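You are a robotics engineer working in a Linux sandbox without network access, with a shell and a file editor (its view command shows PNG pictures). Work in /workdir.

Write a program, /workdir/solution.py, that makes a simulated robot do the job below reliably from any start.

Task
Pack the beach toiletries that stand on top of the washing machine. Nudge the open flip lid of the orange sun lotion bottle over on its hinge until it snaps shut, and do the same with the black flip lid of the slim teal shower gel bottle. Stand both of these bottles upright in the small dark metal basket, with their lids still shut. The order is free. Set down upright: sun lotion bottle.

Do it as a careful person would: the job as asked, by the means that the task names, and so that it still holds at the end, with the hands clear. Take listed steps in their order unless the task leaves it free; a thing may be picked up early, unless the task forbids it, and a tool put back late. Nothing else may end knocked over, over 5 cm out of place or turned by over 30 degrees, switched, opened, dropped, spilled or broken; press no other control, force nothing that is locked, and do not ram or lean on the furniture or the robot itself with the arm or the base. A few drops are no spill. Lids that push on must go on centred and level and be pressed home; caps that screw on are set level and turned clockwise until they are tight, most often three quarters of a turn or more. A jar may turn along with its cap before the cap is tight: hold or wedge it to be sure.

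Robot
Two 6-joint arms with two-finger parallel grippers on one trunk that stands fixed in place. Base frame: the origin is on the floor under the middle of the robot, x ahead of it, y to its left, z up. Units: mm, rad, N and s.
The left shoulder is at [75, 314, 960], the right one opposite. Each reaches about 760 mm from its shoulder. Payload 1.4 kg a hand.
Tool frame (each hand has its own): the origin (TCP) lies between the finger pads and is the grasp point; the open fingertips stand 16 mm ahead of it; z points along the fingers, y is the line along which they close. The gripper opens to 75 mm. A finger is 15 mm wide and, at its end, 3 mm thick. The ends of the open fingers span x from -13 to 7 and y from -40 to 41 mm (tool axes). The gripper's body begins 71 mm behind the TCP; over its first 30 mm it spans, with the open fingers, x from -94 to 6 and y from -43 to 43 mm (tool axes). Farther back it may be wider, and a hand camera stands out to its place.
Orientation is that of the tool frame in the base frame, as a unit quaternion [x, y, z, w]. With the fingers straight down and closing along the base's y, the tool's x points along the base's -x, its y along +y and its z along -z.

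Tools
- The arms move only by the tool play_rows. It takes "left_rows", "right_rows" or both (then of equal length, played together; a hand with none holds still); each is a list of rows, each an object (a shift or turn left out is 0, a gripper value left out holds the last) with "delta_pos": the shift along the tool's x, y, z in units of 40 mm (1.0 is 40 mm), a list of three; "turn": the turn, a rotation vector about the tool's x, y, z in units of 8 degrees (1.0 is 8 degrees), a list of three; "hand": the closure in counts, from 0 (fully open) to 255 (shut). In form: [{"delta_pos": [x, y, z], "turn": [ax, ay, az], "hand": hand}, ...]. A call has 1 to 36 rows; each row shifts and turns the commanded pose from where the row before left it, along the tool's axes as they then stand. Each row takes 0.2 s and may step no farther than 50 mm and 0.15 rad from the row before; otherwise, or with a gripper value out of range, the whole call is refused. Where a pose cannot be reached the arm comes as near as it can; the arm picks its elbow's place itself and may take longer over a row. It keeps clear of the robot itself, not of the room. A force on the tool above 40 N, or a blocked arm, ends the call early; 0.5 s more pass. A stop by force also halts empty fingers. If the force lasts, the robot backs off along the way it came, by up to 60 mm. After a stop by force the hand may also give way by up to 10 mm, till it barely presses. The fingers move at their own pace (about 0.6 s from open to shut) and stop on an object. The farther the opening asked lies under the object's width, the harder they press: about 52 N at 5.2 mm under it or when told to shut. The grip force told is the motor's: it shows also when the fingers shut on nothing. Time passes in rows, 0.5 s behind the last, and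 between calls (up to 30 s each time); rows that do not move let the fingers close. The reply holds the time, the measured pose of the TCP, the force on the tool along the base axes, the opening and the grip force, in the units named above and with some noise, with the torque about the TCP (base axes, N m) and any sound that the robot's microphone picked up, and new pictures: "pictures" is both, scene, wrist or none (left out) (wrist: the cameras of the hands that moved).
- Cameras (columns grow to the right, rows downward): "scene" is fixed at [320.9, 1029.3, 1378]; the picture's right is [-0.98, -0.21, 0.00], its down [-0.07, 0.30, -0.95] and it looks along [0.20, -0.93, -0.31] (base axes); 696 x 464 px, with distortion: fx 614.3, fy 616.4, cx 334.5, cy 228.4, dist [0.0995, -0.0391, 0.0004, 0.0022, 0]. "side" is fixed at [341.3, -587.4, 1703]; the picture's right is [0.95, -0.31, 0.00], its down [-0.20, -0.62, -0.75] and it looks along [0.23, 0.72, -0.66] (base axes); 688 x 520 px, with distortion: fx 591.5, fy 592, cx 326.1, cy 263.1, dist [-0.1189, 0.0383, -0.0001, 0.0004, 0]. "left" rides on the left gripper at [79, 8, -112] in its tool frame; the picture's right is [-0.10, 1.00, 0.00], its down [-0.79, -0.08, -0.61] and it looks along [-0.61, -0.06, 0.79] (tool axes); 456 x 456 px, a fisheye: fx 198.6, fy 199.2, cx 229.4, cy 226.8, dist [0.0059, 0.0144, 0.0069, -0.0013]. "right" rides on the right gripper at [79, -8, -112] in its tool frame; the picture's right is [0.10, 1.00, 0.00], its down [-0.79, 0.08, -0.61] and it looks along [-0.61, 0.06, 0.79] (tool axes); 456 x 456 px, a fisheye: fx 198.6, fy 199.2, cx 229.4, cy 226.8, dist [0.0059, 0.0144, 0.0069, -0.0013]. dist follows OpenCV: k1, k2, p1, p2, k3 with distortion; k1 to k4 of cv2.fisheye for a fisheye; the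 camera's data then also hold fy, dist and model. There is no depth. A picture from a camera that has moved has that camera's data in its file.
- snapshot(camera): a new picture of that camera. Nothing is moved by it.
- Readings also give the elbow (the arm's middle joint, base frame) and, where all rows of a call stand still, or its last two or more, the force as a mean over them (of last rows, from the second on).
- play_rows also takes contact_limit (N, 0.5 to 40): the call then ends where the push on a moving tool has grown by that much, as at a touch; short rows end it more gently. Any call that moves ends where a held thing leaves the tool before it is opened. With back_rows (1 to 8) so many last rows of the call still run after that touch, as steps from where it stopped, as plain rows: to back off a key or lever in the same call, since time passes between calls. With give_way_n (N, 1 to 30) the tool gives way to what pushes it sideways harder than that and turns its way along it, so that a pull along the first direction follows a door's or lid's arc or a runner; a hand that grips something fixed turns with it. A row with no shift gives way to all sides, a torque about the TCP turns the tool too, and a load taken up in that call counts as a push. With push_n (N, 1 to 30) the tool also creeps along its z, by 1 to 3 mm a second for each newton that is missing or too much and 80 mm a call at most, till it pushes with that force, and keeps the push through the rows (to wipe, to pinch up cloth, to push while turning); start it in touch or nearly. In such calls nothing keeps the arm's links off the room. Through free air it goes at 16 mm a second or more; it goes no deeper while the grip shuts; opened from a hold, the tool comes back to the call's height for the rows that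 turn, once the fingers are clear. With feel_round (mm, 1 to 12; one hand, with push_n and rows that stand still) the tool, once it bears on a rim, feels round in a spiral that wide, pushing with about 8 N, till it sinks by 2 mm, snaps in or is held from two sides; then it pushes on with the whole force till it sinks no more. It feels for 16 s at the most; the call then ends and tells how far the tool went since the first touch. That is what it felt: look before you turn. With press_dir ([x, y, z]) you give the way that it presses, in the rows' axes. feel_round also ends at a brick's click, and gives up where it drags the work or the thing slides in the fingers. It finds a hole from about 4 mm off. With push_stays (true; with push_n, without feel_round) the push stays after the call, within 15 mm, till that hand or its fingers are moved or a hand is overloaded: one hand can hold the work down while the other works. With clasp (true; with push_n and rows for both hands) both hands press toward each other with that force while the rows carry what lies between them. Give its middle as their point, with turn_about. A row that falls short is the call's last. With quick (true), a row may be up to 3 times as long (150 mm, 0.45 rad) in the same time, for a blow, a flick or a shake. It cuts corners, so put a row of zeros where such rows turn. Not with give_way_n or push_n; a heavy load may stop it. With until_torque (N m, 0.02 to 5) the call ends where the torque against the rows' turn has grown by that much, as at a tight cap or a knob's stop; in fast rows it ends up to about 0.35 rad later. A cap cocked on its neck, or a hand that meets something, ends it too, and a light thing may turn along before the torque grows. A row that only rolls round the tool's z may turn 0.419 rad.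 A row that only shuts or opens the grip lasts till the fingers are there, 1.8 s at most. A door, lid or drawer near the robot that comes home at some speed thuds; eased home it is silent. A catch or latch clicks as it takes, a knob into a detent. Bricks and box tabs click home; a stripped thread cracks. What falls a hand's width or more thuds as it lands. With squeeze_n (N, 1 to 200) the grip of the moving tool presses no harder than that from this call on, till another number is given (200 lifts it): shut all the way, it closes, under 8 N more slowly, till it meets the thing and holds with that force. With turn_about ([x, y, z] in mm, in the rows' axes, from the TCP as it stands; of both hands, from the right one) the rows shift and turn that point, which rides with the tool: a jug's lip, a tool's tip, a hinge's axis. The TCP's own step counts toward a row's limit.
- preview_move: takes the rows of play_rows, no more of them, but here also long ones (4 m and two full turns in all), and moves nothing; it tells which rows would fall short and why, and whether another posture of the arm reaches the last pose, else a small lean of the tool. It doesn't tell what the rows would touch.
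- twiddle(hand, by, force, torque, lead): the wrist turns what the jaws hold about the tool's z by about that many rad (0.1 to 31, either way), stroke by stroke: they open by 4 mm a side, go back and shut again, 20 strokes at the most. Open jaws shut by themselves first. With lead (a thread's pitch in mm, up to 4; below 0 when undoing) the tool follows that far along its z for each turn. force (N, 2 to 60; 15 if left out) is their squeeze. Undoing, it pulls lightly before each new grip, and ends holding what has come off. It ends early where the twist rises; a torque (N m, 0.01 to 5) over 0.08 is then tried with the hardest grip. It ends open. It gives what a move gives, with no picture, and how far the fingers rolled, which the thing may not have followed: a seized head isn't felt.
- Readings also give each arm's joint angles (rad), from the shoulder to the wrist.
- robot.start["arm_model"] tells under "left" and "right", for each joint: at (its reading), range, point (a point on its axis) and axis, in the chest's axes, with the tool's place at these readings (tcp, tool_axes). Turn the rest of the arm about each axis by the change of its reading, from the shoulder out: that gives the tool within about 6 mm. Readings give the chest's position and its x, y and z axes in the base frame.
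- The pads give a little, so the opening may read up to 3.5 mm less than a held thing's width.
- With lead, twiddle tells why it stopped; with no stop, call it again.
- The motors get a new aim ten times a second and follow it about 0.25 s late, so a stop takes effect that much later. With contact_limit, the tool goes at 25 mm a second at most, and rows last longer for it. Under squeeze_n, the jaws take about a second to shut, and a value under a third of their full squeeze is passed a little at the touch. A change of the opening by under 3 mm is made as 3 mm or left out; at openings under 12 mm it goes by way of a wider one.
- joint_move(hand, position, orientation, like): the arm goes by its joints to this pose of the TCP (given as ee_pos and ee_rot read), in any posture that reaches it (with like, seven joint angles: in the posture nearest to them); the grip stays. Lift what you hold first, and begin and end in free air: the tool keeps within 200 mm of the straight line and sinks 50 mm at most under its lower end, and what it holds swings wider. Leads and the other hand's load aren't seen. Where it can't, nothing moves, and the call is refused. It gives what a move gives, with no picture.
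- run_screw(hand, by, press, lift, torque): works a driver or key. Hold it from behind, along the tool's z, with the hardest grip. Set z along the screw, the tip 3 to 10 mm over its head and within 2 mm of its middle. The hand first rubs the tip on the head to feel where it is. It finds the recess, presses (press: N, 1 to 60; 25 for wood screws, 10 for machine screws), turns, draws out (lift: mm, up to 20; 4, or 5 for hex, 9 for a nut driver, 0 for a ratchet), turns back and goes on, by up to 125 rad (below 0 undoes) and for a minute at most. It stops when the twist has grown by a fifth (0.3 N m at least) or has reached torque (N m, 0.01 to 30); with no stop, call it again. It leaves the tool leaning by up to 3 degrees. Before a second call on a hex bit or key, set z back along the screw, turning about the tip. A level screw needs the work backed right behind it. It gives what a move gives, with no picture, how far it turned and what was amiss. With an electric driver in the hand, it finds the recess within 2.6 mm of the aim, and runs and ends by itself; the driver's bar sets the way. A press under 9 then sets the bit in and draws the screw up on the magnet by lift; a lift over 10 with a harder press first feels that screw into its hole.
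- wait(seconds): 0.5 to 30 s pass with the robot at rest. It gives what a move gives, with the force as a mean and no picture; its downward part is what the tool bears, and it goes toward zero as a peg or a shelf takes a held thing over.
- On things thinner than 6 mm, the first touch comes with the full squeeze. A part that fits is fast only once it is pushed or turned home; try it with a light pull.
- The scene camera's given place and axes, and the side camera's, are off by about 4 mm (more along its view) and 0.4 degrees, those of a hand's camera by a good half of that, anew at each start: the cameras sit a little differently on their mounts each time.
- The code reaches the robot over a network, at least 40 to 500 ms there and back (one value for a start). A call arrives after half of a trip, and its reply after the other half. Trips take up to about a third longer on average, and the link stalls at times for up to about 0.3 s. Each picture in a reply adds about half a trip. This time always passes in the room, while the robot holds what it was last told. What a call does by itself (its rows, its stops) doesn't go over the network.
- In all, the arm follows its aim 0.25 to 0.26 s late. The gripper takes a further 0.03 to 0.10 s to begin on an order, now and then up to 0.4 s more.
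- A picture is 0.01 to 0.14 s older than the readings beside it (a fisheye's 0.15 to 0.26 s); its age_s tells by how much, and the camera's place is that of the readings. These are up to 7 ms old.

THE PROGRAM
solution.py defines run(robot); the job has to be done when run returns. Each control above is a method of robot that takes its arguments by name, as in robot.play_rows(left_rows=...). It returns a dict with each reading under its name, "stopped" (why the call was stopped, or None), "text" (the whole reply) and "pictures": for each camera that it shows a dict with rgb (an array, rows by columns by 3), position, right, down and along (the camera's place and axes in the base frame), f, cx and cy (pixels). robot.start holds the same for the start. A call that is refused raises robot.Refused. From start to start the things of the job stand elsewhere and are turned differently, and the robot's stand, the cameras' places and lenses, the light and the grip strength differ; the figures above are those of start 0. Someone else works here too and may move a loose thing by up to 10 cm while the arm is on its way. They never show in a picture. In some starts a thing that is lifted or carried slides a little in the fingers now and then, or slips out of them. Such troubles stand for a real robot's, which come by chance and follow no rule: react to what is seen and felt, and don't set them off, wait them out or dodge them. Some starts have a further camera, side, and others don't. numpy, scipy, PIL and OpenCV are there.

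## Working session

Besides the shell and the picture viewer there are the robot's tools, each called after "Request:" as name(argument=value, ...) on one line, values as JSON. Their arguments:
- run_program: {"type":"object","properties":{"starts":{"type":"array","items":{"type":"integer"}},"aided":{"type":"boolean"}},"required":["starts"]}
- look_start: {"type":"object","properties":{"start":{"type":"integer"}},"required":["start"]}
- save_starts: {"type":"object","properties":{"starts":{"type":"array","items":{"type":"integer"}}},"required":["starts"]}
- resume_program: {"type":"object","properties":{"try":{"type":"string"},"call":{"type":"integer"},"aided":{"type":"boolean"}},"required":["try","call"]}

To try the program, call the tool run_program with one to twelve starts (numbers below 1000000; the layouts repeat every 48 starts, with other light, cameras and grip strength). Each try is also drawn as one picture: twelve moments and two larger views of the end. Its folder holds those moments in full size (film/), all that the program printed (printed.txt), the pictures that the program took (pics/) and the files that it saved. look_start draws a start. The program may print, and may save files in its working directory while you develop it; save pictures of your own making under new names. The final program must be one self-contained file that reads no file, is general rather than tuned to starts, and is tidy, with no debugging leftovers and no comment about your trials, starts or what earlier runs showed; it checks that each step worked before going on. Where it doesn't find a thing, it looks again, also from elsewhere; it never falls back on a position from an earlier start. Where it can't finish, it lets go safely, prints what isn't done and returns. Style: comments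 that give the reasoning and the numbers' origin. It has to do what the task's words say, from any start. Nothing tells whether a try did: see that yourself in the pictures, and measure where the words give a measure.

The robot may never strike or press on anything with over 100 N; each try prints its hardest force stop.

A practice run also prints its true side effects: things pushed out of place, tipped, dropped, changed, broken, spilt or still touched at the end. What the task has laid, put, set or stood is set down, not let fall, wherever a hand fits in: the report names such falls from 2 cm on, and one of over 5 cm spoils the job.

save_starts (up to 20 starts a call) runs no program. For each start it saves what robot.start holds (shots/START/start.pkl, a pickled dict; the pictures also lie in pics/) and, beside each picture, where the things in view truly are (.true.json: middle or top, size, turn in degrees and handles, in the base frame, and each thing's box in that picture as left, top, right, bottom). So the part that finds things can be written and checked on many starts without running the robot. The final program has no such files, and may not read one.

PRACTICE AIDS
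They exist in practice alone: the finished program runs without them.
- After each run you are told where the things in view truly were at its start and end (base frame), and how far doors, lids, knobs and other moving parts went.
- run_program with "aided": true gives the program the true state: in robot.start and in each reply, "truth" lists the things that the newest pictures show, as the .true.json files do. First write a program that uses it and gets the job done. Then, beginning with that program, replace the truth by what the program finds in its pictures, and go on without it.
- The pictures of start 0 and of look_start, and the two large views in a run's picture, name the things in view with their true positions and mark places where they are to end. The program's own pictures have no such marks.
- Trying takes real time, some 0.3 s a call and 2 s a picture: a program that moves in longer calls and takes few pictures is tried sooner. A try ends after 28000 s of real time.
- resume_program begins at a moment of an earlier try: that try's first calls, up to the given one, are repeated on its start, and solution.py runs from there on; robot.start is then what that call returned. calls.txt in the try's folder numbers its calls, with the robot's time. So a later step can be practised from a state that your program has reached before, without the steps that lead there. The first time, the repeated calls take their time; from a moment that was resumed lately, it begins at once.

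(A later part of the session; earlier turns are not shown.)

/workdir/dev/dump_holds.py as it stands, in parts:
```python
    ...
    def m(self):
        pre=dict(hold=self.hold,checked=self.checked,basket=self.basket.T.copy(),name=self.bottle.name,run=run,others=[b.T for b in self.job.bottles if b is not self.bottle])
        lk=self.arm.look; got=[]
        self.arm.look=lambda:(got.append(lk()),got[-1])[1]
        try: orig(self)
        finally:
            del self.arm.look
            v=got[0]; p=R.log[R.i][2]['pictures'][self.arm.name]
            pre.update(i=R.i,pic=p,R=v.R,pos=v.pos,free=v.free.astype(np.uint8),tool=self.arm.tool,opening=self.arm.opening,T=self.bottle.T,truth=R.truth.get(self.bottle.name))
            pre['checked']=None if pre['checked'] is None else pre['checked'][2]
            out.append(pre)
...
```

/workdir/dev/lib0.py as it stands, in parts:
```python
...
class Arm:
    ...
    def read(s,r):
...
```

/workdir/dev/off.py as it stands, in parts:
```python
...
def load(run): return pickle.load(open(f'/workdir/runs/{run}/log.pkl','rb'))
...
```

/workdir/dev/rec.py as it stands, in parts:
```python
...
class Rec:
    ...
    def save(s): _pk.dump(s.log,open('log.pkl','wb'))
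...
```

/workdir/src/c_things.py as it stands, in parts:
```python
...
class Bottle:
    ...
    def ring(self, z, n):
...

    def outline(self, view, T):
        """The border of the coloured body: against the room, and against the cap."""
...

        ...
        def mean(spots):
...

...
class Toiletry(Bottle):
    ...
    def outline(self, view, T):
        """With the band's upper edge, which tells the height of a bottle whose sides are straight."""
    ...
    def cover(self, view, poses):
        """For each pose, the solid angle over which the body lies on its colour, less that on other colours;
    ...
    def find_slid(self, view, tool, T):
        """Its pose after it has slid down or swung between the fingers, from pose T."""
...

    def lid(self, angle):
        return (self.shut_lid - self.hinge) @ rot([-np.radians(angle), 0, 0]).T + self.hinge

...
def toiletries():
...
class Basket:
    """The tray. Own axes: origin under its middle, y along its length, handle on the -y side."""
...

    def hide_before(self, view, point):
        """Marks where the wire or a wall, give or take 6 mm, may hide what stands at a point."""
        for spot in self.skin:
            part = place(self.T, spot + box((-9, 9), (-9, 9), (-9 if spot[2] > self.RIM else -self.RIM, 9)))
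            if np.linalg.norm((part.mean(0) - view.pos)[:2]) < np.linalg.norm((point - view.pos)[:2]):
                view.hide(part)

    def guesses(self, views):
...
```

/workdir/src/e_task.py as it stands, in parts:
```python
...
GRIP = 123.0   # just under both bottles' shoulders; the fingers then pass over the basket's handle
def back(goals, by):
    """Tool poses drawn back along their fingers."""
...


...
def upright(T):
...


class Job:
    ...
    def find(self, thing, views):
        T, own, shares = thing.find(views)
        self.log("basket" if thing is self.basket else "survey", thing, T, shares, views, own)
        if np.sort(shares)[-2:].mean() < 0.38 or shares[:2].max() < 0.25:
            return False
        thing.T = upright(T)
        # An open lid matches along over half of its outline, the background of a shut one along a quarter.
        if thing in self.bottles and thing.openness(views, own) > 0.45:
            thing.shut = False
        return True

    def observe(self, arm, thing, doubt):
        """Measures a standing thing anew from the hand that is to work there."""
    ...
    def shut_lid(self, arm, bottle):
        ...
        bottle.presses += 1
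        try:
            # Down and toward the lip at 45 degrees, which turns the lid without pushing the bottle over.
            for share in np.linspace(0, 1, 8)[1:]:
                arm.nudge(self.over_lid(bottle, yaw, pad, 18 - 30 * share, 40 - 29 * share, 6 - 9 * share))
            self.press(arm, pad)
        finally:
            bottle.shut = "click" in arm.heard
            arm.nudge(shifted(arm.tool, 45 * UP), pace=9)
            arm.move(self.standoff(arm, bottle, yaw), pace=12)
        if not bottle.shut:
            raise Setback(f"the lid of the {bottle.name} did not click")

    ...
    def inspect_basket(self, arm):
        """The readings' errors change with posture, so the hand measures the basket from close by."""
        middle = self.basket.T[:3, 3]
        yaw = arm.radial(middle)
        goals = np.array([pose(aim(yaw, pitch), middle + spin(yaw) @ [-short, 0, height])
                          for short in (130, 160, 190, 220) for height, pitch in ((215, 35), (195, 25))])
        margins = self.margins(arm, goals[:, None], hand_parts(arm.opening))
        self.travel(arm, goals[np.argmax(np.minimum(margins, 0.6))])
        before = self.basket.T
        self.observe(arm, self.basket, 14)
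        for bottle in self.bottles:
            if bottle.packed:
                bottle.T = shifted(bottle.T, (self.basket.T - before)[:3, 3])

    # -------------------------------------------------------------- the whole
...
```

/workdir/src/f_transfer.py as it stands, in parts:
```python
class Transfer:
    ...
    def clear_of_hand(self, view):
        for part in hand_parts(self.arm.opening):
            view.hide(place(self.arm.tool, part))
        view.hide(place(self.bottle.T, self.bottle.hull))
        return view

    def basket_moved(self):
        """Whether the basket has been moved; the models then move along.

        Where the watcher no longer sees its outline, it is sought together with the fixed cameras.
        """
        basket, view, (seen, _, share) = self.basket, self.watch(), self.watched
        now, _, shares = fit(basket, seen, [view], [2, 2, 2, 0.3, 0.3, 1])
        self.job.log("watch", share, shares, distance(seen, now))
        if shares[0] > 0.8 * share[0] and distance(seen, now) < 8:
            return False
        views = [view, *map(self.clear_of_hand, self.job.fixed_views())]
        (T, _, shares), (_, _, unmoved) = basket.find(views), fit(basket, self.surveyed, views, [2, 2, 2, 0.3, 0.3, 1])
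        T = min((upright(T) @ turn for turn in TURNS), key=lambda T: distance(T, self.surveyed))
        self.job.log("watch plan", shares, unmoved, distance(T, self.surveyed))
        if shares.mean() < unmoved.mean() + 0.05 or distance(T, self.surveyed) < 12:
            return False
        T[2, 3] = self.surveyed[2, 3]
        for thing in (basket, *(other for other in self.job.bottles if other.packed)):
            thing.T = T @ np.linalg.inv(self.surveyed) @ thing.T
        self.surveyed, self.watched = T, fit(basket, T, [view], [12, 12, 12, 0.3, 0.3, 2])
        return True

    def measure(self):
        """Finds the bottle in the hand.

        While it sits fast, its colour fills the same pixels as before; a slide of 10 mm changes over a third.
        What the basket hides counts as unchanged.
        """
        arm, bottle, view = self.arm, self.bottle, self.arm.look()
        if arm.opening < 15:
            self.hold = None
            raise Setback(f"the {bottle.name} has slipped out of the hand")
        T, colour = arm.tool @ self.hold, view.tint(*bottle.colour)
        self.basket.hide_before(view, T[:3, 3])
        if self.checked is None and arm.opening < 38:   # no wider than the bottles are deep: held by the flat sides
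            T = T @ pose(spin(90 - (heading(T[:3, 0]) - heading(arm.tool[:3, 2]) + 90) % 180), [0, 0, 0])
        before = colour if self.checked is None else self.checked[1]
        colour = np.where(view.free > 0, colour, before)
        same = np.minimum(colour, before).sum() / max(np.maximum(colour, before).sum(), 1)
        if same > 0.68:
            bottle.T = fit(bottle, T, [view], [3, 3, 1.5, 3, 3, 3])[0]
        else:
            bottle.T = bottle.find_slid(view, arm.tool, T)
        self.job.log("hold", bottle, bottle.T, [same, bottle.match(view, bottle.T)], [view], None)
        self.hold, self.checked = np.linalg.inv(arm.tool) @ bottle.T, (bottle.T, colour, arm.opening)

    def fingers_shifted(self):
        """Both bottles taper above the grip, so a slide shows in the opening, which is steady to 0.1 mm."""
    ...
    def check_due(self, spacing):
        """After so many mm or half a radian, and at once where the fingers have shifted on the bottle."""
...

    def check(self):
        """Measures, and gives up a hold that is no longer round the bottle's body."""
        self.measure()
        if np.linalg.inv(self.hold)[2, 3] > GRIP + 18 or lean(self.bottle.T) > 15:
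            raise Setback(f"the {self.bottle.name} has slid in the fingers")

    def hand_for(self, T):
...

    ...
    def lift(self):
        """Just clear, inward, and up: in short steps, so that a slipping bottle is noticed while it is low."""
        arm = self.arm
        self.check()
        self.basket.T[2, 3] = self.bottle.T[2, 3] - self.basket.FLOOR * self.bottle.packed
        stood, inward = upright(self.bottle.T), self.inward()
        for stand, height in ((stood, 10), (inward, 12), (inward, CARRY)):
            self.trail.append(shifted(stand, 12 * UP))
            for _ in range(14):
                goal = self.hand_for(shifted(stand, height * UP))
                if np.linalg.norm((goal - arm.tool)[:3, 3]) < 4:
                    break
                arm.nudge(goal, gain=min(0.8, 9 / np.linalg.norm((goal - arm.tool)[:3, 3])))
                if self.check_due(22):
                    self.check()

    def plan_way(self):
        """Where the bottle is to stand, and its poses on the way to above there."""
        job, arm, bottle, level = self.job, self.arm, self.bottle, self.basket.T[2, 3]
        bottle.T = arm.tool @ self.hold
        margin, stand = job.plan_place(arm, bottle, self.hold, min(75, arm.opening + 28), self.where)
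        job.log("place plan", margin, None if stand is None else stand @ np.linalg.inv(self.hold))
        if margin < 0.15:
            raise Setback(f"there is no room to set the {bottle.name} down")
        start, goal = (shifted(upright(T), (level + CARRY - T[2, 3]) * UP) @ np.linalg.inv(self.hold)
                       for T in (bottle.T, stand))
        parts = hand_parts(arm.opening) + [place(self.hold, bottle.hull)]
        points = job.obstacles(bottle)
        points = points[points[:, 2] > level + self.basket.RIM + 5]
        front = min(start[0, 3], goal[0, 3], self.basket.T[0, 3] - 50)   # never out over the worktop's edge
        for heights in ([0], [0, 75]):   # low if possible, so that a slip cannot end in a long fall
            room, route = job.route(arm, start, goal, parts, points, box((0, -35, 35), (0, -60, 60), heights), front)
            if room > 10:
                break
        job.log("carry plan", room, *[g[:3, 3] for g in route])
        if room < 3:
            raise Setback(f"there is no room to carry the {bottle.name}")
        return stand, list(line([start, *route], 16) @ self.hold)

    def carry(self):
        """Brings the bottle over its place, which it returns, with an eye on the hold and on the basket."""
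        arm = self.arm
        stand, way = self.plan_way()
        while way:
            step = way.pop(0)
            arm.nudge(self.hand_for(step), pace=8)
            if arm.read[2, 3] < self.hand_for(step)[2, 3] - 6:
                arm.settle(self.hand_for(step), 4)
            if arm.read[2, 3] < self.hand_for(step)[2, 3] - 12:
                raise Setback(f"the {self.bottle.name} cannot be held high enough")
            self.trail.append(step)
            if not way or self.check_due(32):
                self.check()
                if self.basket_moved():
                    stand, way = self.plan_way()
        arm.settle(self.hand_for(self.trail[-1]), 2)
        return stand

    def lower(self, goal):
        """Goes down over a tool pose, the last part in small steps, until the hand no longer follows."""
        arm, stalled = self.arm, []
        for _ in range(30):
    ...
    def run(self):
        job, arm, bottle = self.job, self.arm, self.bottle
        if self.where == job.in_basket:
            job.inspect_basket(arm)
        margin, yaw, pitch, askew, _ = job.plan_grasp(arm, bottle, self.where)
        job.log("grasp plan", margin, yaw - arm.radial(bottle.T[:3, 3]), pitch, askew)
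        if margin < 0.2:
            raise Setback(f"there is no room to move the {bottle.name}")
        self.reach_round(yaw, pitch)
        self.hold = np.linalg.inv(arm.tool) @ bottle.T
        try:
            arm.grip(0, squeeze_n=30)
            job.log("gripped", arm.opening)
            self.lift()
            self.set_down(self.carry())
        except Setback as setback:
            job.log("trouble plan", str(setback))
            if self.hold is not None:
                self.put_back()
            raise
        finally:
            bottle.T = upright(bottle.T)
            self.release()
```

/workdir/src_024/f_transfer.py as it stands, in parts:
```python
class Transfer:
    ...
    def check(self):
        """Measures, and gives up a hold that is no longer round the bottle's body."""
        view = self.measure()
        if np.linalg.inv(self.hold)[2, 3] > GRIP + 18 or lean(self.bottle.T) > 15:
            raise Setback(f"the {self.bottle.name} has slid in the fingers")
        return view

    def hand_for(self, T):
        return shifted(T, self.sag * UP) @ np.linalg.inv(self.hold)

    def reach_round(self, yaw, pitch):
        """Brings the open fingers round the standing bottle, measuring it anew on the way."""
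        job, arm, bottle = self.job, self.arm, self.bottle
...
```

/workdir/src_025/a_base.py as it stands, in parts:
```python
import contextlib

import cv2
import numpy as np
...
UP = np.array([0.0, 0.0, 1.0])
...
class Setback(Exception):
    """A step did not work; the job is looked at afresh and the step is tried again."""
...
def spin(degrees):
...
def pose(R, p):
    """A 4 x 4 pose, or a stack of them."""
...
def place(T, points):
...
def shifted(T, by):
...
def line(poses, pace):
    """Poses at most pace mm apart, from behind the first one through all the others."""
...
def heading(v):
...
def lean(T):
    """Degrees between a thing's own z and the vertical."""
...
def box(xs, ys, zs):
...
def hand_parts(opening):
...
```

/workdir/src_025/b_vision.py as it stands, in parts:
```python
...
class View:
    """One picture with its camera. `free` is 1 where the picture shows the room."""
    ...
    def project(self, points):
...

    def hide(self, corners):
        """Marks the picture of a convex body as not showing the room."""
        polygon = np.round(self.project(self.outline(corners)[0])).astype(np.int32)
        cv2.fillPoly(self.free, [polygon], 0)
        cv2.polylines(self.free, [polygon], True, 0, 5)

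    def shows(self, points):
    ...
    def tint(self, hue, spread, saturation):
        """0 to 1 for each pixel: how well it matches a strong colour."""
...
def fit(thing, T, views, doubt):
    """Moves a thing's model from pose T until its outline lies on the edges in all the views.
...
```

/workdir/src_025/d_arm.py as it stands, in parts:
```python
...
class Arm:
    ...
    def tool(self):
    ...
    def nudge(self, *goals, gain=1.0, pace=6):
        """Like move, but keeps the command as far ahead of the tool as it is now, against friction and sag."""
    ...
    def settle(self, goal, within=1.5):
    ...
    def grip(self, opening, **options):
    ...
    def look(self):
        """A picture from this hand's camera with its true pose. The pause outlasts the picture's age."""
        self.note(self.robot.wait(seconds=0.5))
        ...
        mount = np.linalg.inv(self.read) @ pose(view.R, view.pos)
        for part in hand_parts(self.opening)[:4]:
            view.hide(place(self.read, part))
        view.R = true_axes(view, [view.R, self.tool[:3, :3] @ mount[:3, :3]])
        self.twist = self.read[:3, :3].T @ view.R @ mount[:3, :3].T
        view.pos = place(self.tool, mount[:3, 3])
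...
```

```bash
cd /workdir/dev; grep -h "hold sun\|carry plan" ../runs/028_start29/detail.txt | sed 's/\.0\([],]\)/\1/g' | head -11 | cut -c1-150; grep -h "hold sun\|carry plan" ../runs/028_start32/detail.txt | sed 's/\.0\([],]\)/\1/g' | head -15 | cut -c1-150
```

```text
113 hold sun [519, 232, 858] sh [1, 0.92] err [-4, -0, 8] yaw 1 lean 3.1 true tilt 2 foot 850.0 lid -0.0 w27.0 g120 dbg7
122 hold sun [537, 218, 872] sh [0.95, 0.88] err [-3, -1, 10] yaw -0 lean 0.3 true tilt 2 foot 861.0 lid 0.0 w27.0 g120 dbg8
129 hold sun [543, 213, 894] sh [0.95, 0.85] err [-4, 0, 12] yaw 0 lean 0.7 true tilt 3 foot 880.0 lid 0.0 w27.0 g120 dbg9
131 carry plan 12.75 [668.24, 67.75, 1030.06] [633.24, 67.75, 1030.06]
135 hold sun [562, 195, 916] sh [0.95, 0.92] err [-4, -1, 13] yaw 1 lean 3.1 true tilt 3 foot 901.0 lid 0.0 w27.0 g119 dbg10
141 hold sun [581, 167, 909] sh [0.94, 0.92] err [-4, -3, 15] yaw 1 lean 1.7 true tilt 1 foot 893.0 lid 0.0 w27.0 g119 dbg11
148 hold sun [603, 145, 909] sh [0.96, 0.94] err [-5, -3, 18] yaw -0 lean 1.3 true tilt 1 foot 891.0 lid 0.0 w27.0 g119 dbg12
155 hold sun [635, 111, 912] sh [0.96, 0.94] err [-5, -4, 20] yaw -2 lean 1.8 true tilt 2 foot 891.0 lid 0.0 w27.0 g119 dbg13
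164 hold sun [664, 73, 913] sh [0.97, 0.91] err [-6, -4, 22] yaw -3 lean 1.6 true tilt 2 foot 890.0 lid 0.0 w27.0 g119 dbg14
173 hold sun [629, 70, 915] sh [0.97, 0.95] err [-5, -4, 23] yaw -2 lean 0.4 true tilt 2 foot 891.0 lid 0.0 w27.0 g119 dbg15
190 hold sun [629, 71, 876] sh [0.96, 1.26] err [-5, -3, 21] yaw -2 lean 0.8 true tilt 2 foot 854.0 lid 0.0 w27.0 g119 dbg16
109 hold sun [645, 218, 863] sh [1, 0.91] err [-2, 7, 13] yaw -31 lean 0.2 true tilt 0 foot 850.0 lid -0.0 w35.7 g123 dbg7
113 hold sun [646, 219, 864] sh [0.96, 0.92] err [-2, 7, 14] yaw -31 lean 0.5 true tilt 0 foot 850.0 lid -0.0 w35.1 g123 dbg8
116 hold sun [642, 219, 867] sh [0.74, 0.94] err [1, 4, 16] yaw -13 lean 3.1 true tilt 3 foot 849.0 lid 0.1 w27.6 g124 dbg9
121 hold sun [642, 218, 871] sh [0.86, 0.93] err [-5, -2, 21] yaw -11 lean 4.3 true tilt 1 foot 850.0 lid 0.2 w27.3 g123 dbg10
131 hold sun [666, 200, 875] sh [0.96, 0.93] err [-4, -4, 19] yaw -12 lean 0.8 true tilt 3 foot 853.0 lid 0.2 w27.3 g124 dbg11
138 hold sun [669, 195, 904] sh [0.97, 0.91] err [-4, -5, 19] yaw -12 lean 2.3 true tilt 3 foot 884.0 lid 0.2 w27.3 g125 dbg12
141 carry plan 21.92 [758.46, 79.22, 1040.07] [723.46, 19.22, 1040.07]
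150 hold sun [684, 160, 912] sh [0.94, 0.86] err [-6, -1, 21] yaw -12 lean 3.1 true tilt 2 foot 890.0 lid 0.1 w27.3 g127 dbg13
160 hold sun [710, 132, 922] sh [0.94, 0.88] err [-7, -1, 21] yaw -14 lean 1.8 true tilt 2 foot 899.0 lid 0.1 w27.3 g128 dbg14
170 hold sun [728, 104, 914] sh [0.95, 0.87] err [-8, 0, 22] yaw -13 lean 1.1 true tilt 2 foot 891.0 lid 0.1 w27.3 g128 dbg15
183 hold sun [737, 69, 914] sh [0.94, 0.87] err [-8, -3, 23] yaw -12 lean 1.0 true tilt 2 foot 889.0 lid 0.1 w27.3 g128 dbg16
190 hold sun [718, 36, 914] sh [0.95, 0.95] err [-9, -3, 23] yaw -13 lean 0.8 true tilt 2 foot 890.0 lid 0.1 w27.3 g129 dbg17
195 hold sun [711, 24, 914] sh [0.96, 1.23] err [-9, -2, 22] yaw -12 lean 0.8 true tilt 3 foot 890.0 lid 0.1 w27.3 g130 dbg18
213 hold sun [715, 21, 876] sh [0.93, 10.9] err [-9, -1, 21] yaw -12 lean 1.2 true tilt 4 foot 853.0 lid 0.1 w27.3 g130 dbg19
274 carry plan 21.67 [730.48, -158.47, 1014.62] [714.26, -51.11, 1014.62]
```

```bash
cd /workdir; cp -r src src_028; cd dev; sed -i "s/truth=R.truth.get(self.bottle.name))/truth=R.truth.get(self.bottle.name),btruth=R.truth.get('top basket'))/" dump_holds.py
export OMP_NUM_THREADS=1 OPENBLAS_NUM_THREADS=1
(time python3 dump_holds.py src_028 028_start{23,24,26,27,28,29} 027_start{14,15,16,17} > d1.out 2>&1 &  python3 dump_holds.py src_028 028_start{30,31,32,33,34,35} 027_start{19,20,21,22} > d2.out 2>&1; wait); cat d1.out d2.out | grep -v Setback | tr '\n' ';'
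cat > b3.py <<'E'
from off import *
import glob
B={b.name:b for b in toiletries()}; K=Basket(); A=[]
for f in sorted(glob.glob('h2/02[78]*.pkl')):
    D=pickle.load(open(f,'rb')); line_=''
    for d in D:
        b=B[d['name']]; v=View(d['pic']); v.R,v.pos,v.free=d['R'],d['pos'],d['free'].astype(np.float32)
        t=d['truth']
        if d['opening']<15 or t['foot_top_z'][0]<875: continue
        v.free[:]=View(d['pic']).free
        for part in hand_parts(d['opening'])[:4]: v.hide(place(d['tool'],part))
        v.hide(place(d['T'],b.hull))
        for o,T in zip([o for o in B.values() if o is not b],d['others']):
            if T is not None: v.hide(place(T,o.hull))
        T,_,sh=fit(K,d['basket'],[v],[8,8,8,0.3,0.3,2])
        mid=place(d['T'],[0,0,b.height/2]); true=np.array(t['centre'])-np.array(d['btruth']['top'])+[0,0,4]
        e0=mid-d['basket'][:3,3]-true; e1=mid-T[:3,3]-true
        dist=(np.abs(place(np.linalg.inv(d['basket']),mid)[:2])-K.HALF).max()
        A.append([dist,sh[0],*e0,*e1])
A=np.array(A); np.save('b3.npy',A)
for lo,hi in((100,300),(40,100),(0,40),(-200,0)):
    for s0,s1 in((0,0.4),(0.4,0.6),(0.6,2)):
        a=A[(A[:,0]>lo)&(A[:,0]<=hi)&(A[:,1]>=s0)&(A[:,1]<s1)]
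        if len(a): print(lo,hi,s0,len(a),'old mean',a[:,2:5].mean(0).round(1),'sd',a[:,2:5].std(0).round(1),'max',np.abs(a[:,2:5]).max(0).round(0),'| new',a[:,5:].mean(0).round(1),a[:,5:].std(0).round(1),np.abs(a[:,5:]).max(0).round(0))
E
python3 b3.py
```

```text
028_start23 19 328 329;028_start24 22 348 349;028_start26 17 297 298;028_start27 18 317 318;028_start28 20 341 342;028_start29 19 313 314;027_start14 18 300 301;027_start15 17 289 290;027_start16 20 328 329;027_start17 18 313 314;028_start30 18 303 304;028_start31 24 390 391;028_start32 22 339 340;028_start33 21 352 353;028_start34 24 351 352;028_start35 19 310 311;027_start19 19 291 292;027_start20 18 307 308;027_start21 18 313 314;027_start22 22 329 330;100 300 0 18 old mean [ 2.2 -2.5  0.9] sd [3.1 5.4 1.3] max [ 7. 10.  6.] | new [ 1.6 -2.4 -0.2] [3.2 5.2 2.5] [ 7. 10.  6.]
100 300 0.4 3 old mean [1.2 0.5 0.7] sd [1.5 3.9 0.7] max [3. 5. 1.] | new [ 4.2  0.5 -1.9] [1.4 2.2 2.6] [6. 3. 6.]
100 300 0.6 16 old mean [-2.6  5.2  1.6] sd [2.9 7.  1.1] max [ 8. 19.  4.] | new [ 0.1  2.6 -1.5] [3.  4.6 1.6] [ 6. 14.  4.]
40 100 0 21 old mean [-0.7 -2.1  1.6] sd [4.7 3.9 3.1] max [11.  7.  9.] | new [-0.8 -2.7  1.1] [4.5 3.4 2.5] [11.  8.  8.]
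40 100 0.4 11 old mean [-0.8  0.6  1.5] sd [2.  2.8 0.7] max [4. 6. 3.] | new [-0.1 -1.3 -1.9] [1.9 3.2 0.9] [4. 7. 3.]
40 100 0.6 45 old mean [-1.3  1.   1.2] sd [1.9 3.9 1.8] max [10. 17.  7.] | new [ 0.4 -0.4 -1.5] [2.3 3.2 1.9] [7. 8. 5.]
0 40 0 15 old mean [-0.5 -0.4  0.8] sd [4.2 2.8 1.7] max [9. 6. 3.] | new [ 0.2 -0.5 -0.6] [3.8 4.  2.4] [ 9. 11.  5.]
0 40 0.4 27 old mean [-1.1  0.1  1.4] sd [2.9 4.4 2.6] max [12. 15. 11.] | new [-0.7  0.3 -0.8] [2.1 3.4 1.8] [ 6. 12.  5.]
0 40 0.6 9 old mean [-2.   2.6  2.5] sd [3.5 4.7 3. ] max [11. 15. 10.] | new [-0.4  1.2 -2.4] [2.7 5.5 1.4] [ 6. 16.  5.]
-200 0 0 36 old mean [-0.1 -0.5  1.8] sd [3.1 3.1 3.7] max [ 9.  8. 14.] | new [ 0.3  0.1 -0.7] [3.4 2.5 2.1] [11.  6.  6.]
-200 0 0.4 32 old mean [-0.7  0.5  2.8] sd [3.6 3.3 3.5] max [11. 14. 14.] | new [-0.7  1.2 -0.3] [3.3 3.6 2.2] [11. 16.  7.]
-200 0 0.6 23 old mean [-1.8 -0.2  2.7] sd [3.1 3.1 2.5] max [12. 12.  8.] | new [-1.6  0.8 -0.2] [3.7 3.1 1.8] [12. 12.  4.]
real	3m34.089s
user	3m22.902s
sys	0m7.768s
```

```bash
cd /workdir/dev; sed -i "s/^        A.append(\[dist,sh\[0\],\*e0,\*e1\])/        A.append([dist,sh[0],*e0,*e1])\n        if max(np.abs(e0).max(),np.abs(e1).max())>9.5 and dist<40: print(d['run'],d['i'],b.name[:3],round(dist),sh.round(2),e0.round(0),e1.round(0),'bottle err',(mid-t['centre']).round(0),'yaw err',round((heading(d['T'][:3,0])-t['yaw']+90)%180-90),'w',d['opening'])/" b3.py; python3 b3.py | grep start
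```

```text
028_start27 263 sun 32 [0.38] [ 4.  6. -1.] [ 2. 11. -5.] bottle err [16.  8. -8.] yaw err 0 w 25.7
028_start29 148 sun 22 [0.89] [-4.  4. 10.] [-1. -0. -0.] bottle err [-5. -3. 18.] yaw err 0 w 27.0
028_start29 155 sun -11 [0.52] [-4.  3. 11.] [-1.  6.  1.] bottle err [-5. -4. 20.] yaw err -2 w 27.0
028_start29 164 sun -11 [0.27] [-5.  3. 14.] [-9.  5.  3.] bottle err [-6. -4. 22.] yaw err -3 w 27.0
028_start29 173 sun -39 [0.52] [-4.  3. 14.] [-4.  4.  0.] bottle err [-5. -4. 23.] yaw err -2 w 27.0
028_start29 270 sho -8 [0.33] [ 9. -0.  4.] [11. -1.  6.] bottle err [10. -0. 14.] yaw err -1 w 30.4
028_start30 259 sun 30 [0.85] [-11.  15.   3.] [-6. 16. -2.] bottle err [-12.   8.  14.] yaw err 25 w 30.7
028_start30 265 sun 1 [0.48] [-12.  15.   3.] [-5. 12. -4.] bottle err [-13.   8.  14.] yaw err 25 w 30.4
028_start30 271 sun -29 [0.42] [-11.  14.   4.] [-11.  16.  -2.] bottle err [-12.   7.  14.] yaw err 24 w 30.4
028_start30 277 sun -58 [0.65] [-12.  12.   5.] [-8. 12. -3.] bottle err [-13.   5.  15.] yaw err 24 w 30.4
028_start32 183 sun 7 [0.42] [-5. -8. 11.] [-3. -3. -0.] bottle err [-8. -3. 23.] yaw err -12 w 27.3
028_start32 190 sun -27 [0.35] [-6. -8. 11.] [-3. -2. -0.] bottle err [-9. -3. 23.] yaw err -13 w 27.3
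028_start35 163 sun -38 [0.87] [-2. -1.  2.] [-12.  -3.  -1.] bottle err [-3. -6.  4.] yaw err -1 w 27.6
```

```bash
cd /workdir/dev; cat > b4.py <<'E'
from off import *
import glob
R={}
for f in sorted(glob.glob('h2/02*.pkl')):
    for d in pickle.load(open(f,'rb')):
        t=d['truth']
        if d['opening']<15: continue
        a=abs((t['yaw']-heading(d['tool'][:3,2])+90)%180-90)
        R.setdefault((d['name'][:3],int(d['opening'])),[]).append(a)
for k in sorted(R): print(k,len(R[k]),np.round([np.min(R[k]),np.median(R[k]),np.max(R[k])]))
E
python3 b4.py
```

```text
('sho', 28) 10 [2. 3. 4.]
('sho', 29) 84 [0. 2. 5.]
('sho', 30) 90 [0. 1. 6.]
('sho', 31) 48 [0. 7. 9.]
('sho', 50) 1 [47. 47. 47.]
('sho', 51) 7 [46. 47. 49.]
('sho', 52) 6 [41. 41. 42.]
('sho', 53) 3 [52. 52. 53.]
('sho', 58) 10 [55. 56. 56.]
('sho', 61) 10 [68. 69. 71.]
('sun', 25) 33 [0. 2. 3.]
('sun', 26) 122 [0. 1. 7.]
('sun', 27) 61 [ 0.  2. 10.]
('sun', 28) 12 [ 3. 12. 14.]
('sun', 30) 11 [21. 22. 22.]
('sun', 31) 1 [25. 25. 25.]
('sun', 33) 9 [27. 28. 28.]
('sun', 35) 2 [29. 29. 29.]
('sun', 45) 3 [58. 59. 60.]
('sun', 46) 2 [63. 63. 64.]
('sun', 47) 5 [65. 66. 67.]
```

```bash
cd /workdir; python3 - <<'E'
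p='src/c_things.py'; s=open(p).read()
s=s.replace('''    def lid(self, angle):
''','''    def askew(self, height, width):
        """By how many degrees it is turned, if it is this wide between two fingers at this height."""
        angles = np.radians(np.arange(91))
        return np.interp(width, 2 * (self.ring(height, 96)[:, :2] @ [np.sin(angles), np.cos(angles)]).max(0), range(91))

    def lid(self, angle):
''')
open(p,'w').write(s)
E
cd dev; cat > b5.py <<'E'
from off import *
import glob
B={b.name:b for b in toiletries()}; K=Basket(); A=[]
for f in sorted(glob.glob('h2/02[78]*.pkl'))[int(sys.argv[1])::2]:
    D=pickle.load(open(f,'rb'))
    for d in D:
        b=B[d['name']]; v=View(d['pic']); v.R,v.pos=d['R'],d['pos']
        t=d['truth']
        if d['opening']<15: continue
        for part in hand_parts(d['opening'])[:4]: v.hide(place(d['tool'],part))
        if d['checked'] is None: prev=None; hold=d['hold']; K.T=d['basket'].copy(); n=0
        n+=1
        if n==2: K.T=d['basket'].copy()
        T=d['tool']@hold
        askew=(heading(T[:3,0])-heading(d['tool'][:3,2])+90)%180-90
        T=T@pose(spin(np.copysign(b.askew(GRIP,d['opening']+2),askew)-askew),[0,0,0])
        free=v.free.copy(); K.hide_before(v,T[:3,3])
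        colour=v.tint(*b.colour); before=colour if prev is None else prev
        colour=np.where(v.free>0,colour,before); same=np.minimum(colour,before).sum()/np.maximum(colour,before).sum()
        T=fit(b,T,[v],[3,3,1.5,3,3,3])[0] if same>0.68 else b.find_slid(v,d['tool'],T)
        prev=colour; hold=np.linalg.inv(d['tool'])@T
        if t['foot_top_z'][0]<875: continue
        v.free=free; v.hide(place(T,b.hull))
        for o,To in zip([o for o in B.values() if o is not b],d['others']):
            if To is not None: v.hide(place(To,o.hull))
        Tb,_,sh=fit(K,d['basket'],[v],[8,8,8,0.3,0.3,2])
        Tz,_,sh=fit(K,d['basket'],[v],[3,3,8,0.3,0.3,1])
        Tr=K.T=upright(fit(K,K.T,[v],[3,3,4,0.3,0.3,1])[0])
        mid=place(T,[0,0,b.height/2]); true=np.array(t['centre'])-np.array(d['btruth']['top'])+[0,0,4]
        dist=(np.abs(place(np.linalg.inv(d['basket']),mid)[:2])-K.HALF).max()
        A.append([dist,same,*np.concatenate([mid-X[:3,3]-true for X in(d['basket'],Tb,Tz,Tr)])])
np.save(f'b5_{sys.argv[1]}.npy',A)
E
export OMP_NUM_THREADS=1 OPENBLAS_NUM_THREADS=1; python3 b5.py 0 & python3 b5.py 1; wait; python3 - <<'E'
import numpy as np
A=np.vstack([np.load(f'/workdir/dev/b5_{i}.npy') for i in(0,1)])
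print('min same',np.sort(A[:,1])[:5])
for lo,hi in((40,100),(0,40),(-200,0)):
    a=A[(A[:,0]>lo)&(A[:,0]<=hi)]
    for k,n in enumerate(('inspect','refit8','refitz','running')):
        e=a[:,2+3*k:5+3*k]; print(lo,hi,len(a),n,e.mean(0).round(1),e.std(0).round(1),np.abs(e).max(0).round(0))
E
```

```text
min same [0.75156122 0.80492651 0.8192482  0.86939883 0.87121075]
40 100 77 inspect [-1.1  0.3  1.5] [3.1 3.5 2.2] [13. 10.  8.]
40 100 77 refit8 [-0.  -1.1 -0.9] [3.1 3.5 2.1] [13. 10.  7.]
40 100 77 refitz [-0.4 -0.5 -0.5] [3.  3.2 1.9] [13. 10.  6.]
40 100 77 running [-0.1 -0.9 -0.8] [3.  3.  2.1] [13. 10.  8.]
0 40 49 inspect [-1.1  0.1  1.6] [3.3 3.  2.6] [13.  8. 11.]
0 40 49 refit8 [-0.6 -0.1 -0.7] [3.1 2.8 2.1] [11. 11.  5.]
0 40 49 refitz [-0.8  0.1 -0.6] [3.1 2.6 2.1] [13.  7.  6.]
0 40 49 running [-0.2 -0.7 -1. ] [3.2 2.4 2. ] [12.  6.  5.]
-200 0 92 inspect [-1.1 -0.   2.7] [3.4 2.9 3.5] [12.  8. 14.]
-200 0 92 refit8 [-0.6  0.7 -0.1] [3.5 2.7 2.2] [11.  8.  6.]
-200 0 92 refitz [-0.9  0.5  0. ] [3.3 2.7 2.7] [11.  8. 14.]
-200 0 92 running [ 0.2 -0.2 -0.7] [3.4 2.2 2.3] [11.  7.  6.]
```

```bash
cd /workdir; python3 - <<'E'
def edit(p,*pairs):
    s=open(p).read()
    for a,b in pairs:
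        assert s.count(a)==1,(p,a,s.count(a))
        s=s.replace(a,b)
    open(p,'w').write(s)
edit('src/a_base.py',('import contextlib\n','import contextlib\nimport copy\n'))
edit('src/b_vision.py',('''    def hide(self, corners):
        """Marks the picture of a convex body as not showing the room."""
        polygon = np.round(self.project(self.outline(corners)[0])).astype(np.int32)
        cv2.fillPoly(self.free, [polygon], 0)
        cv2.polylines(self.free, [polygon], True, 0, 5)
''','''    def without(self, bodies):
        """The same view, less what these convex bodies cover."""
        view = copy.copy(self)
        view.free = self.free.copy()
        for corners in bodies:
            polygon = np.round(self.project(self.outline(corners)[0])).astype(np.int32)
            cv2.fillPoly(view.free, [polygon], 0)
            cv2.polylines(view.free, [polygon], True, 0, 5)
        return view
'''))
edit('src/c_things.py',('''    def hide_before(self, view, point):
        """Marks where the wire or a wall, give or take 6 mm, may hide what stands at a point."""
        for spot in self.skin:
            part = place(self.T, spot + box((-9, 9), (-9, 9), (-9 if spot[2] > self.RIM else -self.RIM, 9)))
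            if np.linalg.norm((part.mean(0) - view.pos)[:2]) < np.linalg.norm((point - view.pos)[:2]):
                view.hide(part)
''','''    def pieces_before(self, view, point):
        """Boxes round the wire and the walls, give or take 6 mm, that are nearer to a camera than a point is."""
        return [place(self.T, spot + box((-9, 9), (-9, 9), (-9 if spot[2] > self.RIM else -self.RIM, 9)))
                for spot in self.skin
                if np.linalg.norm((place(self.T, spot) - view.pos)[:2]) < np.linalg.norm((point - view.pos)[:2])]
'''))
edit('src/d_arm.py',('''        for part in hand_parts(self.opening)[:4]:
            view.hide(place(self.read, part))
''','''        view = view.without(place(self.read, part) for part in hand_parts(self.opening)[:4])
'''))
edit('src/e_task.py',('''        thing.T = upright(T)

    # -------------------------------------------------------------- planning
''','''        self.relocate(thing, T)

    def relocate(self, thing, T):
        """Takes a thing's new pose; what stands in the basket goes along with it."""
        for bottle in self.bottles:
            if thing is self.basket and bottle.packed:
                bottle.T = upright(T) @ np.linalg.inv(thing.T) @ bottle.T
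        thing.T = upright(T)

    # -------------------------------------------------------------- planning
'''),('''        before = self.basket.T
        self.observe(arm, self.basket, 14)
        for bottle in self.bottles:
            if bottle.packed:
                bottle.T = shifted(bottle.T, (self.basket.T - before)[:3, 3])
''','''        self.observe(arm, self.basket, 14)
'''),('''            arm.nudge(shifted(arm.tool, 45 * UP), pace=9)
''','''            # Up, and then also back, since an arm that is nearly straight cannot rise far.
            arm.nudge(shifted(arm.tool, 12 * UP), shifted(back(arm.tool, 25), 45 * UP), pace=9)
'''))
edit('src/f_transfer.py',('''        for part in hand_parts(self.arm.opening):
            view.hide(place(self.arm.tool, part))
        view.hide(place(self.bottle.T, self.bottle.hull))
        return view
''','''        return view.without([place(self.bottle.T, self.bottle.hull),
                             *(place(self.arm.tool, part) for part in hand_parts(self.arm.opening))])
'''),('''        for thing in (basket, *(other for other in self.job.bottles if other.packed)):
            thing.T = T @ np.linalg.inv(self.surveyed) @ thing.T
''','''        self.job.relocate(basket, T @ np.linalg.inv(self.surveyed) @ basket.T)
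'''),('''        """Finds the bottle in the hand.
''','''        """Finds the bottle in the hand, and returns the view.
'''),('''        arm, bottle, view = self.arm, self.bottle, self.arm.look()
''','''        arm, bottle, whole = self.arm, self.bottle, self.arm.look()
'''),('''        T, colour = arm.tool @ self.hold, view.tint(*bottle.colour)
        self.basket.hide_before(view, T[:3, 3])
        if self.checked is None and arm.opening < 38:   # no wider than the bottles are deep: held by the flat sides
            T = T @ pose(spin(90 - (heading(T[:3, 0]) - heading(arm.tool[:3, 2]) + 90) % 180), [0, 0, 0])
        before = colour if self.checked is None else self.checked[1]
''','''        # The fingers turn an oval toward its flat sides; their opening, with 2 mm for the pads' give, tells how far.
        T = arm.tool @ self.hold
        askew = (heading(T[:3, 0]) - heading(arm.tool[:3, 2]) + 90) % 180 - 90
        T = T @ pose(spin(np.copysign(bottle.askew(GRIP, arm.opening + 2), askew) - askew), [0, 0, 0])
        view, colour = whole.without(self.basket.pieces_before(whole, T[:3, 3])), whole.tint(*bottle.colour)
        before = colour if self.checked is None else self.checked[1]
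'''),('''(bottle.T, colour, arm.opening)
''','''(bottle.T, colour, arm.opening)
        return whole
'''),('''        self.measure()
        if np.linalg.inv(self.hold)[2, 3] > GRIP + 18 or lean(self.bottle.T) > 15:
            raise Setback(f"the {self.bottle.name} has slid in the fingers")
''','''        view = self.measure()
        if np.linalg.inv(self.hold)[2, 3] > GRIP + 18 or lean(self.bottle.T) > 15:
            raise Setback(f"the {self.bottle.name} has slid in the fingers")
        return view

    def track_basket(self, view):
        """A loaded arm sags unread, by up to 15 mm more as it reaches out; against the basket that drops out."""
        view = view.without(place(bottle.T, bottle.hull) for bottle in self.job.bottles if bottle.T is not None)
        self.job.relocate(self.basket, fit(self.basket, self.basket.T, [view], [3, 3, 4, 0.3, 0.3, 1])[0])
'''),('''        self.basket.T[2, 3] = self.bottle.T[2, 3] - self.basket.FLOOR * self.bottle.packed
''','''        self.job.relocate(self.basket, shifted(self.basket.T, (self.bottle.T - self.basket.T)[2, 3] * UP))
'''),('''        """Where the bottle is to stand, and its poses on the way to above there."""
''','''        """In the basket's axes: where the bottle is to stand, and its poses on the way to above there."""
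'''),('''        return stand, list(line([start, *route], 16) @ self.hold)
''','''        into_basket = np.linalg.inv(self.basket.T)
        return into_basket @ stand, list(into_basket @ line([start, *route], 16) @ self.hold)
'''),('''            step = way.pop(0)
            arm.nudge(self.hand_for(step), pace=8)
            if arm.read[2, 3] < self.hand_for(step)[2, 3] - 6:
                arm.settle(self.hand_for(step), 4)
            if arm.read[2, 3] < self.hand_for(step)[2, 3] - 12:
                raise Setback(f"the {self.bottle.name} cannot be held high enough")
            self.trail.append(step)
            if not way or self.check_due(32):
                self.check()
                if self.basket_moved():
                    stand, way = self.plan_way()
        arm.settle(self.hand_for(self.trail[-1]), 2)
        return stand
''','''            step = way.pop(0)
            goal = self.hand_for(self.basket.T @ step)
            arm.nudge(goal, pace=8)
            if arm.read[2, 3] < goal[2, 3] - 6:
                arm.settle(goal, 4)
            if arm.read[2, 3] < goal[2, 3] - 12:
                raise Setback(f"the {self.bottle.name} cannot be held high enough")
            self.trail.append(goal @ self.hold)
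            if not way or self.check_due(32):
                view = self.check()
                if self.basket_moved():
                    stand, way = self.plan_way()
                else:
                    self.track_basket(view)
        arm.settle(self.hand_for(self.basket.T @ step), 2)
        return self.basket.T @ stand
'''),('''            arm.grip(0, squeeze_n=30)
''','''            with contextlib.suppress(Setback):   # to the robot, a bottle that turns between the fingers has left them
                arm.grip(0, squeeze_n=30)
'''))
E
./mk.sh; python3 -c "import solution"; rm -f detail.txt
```

```text
(no output)
```

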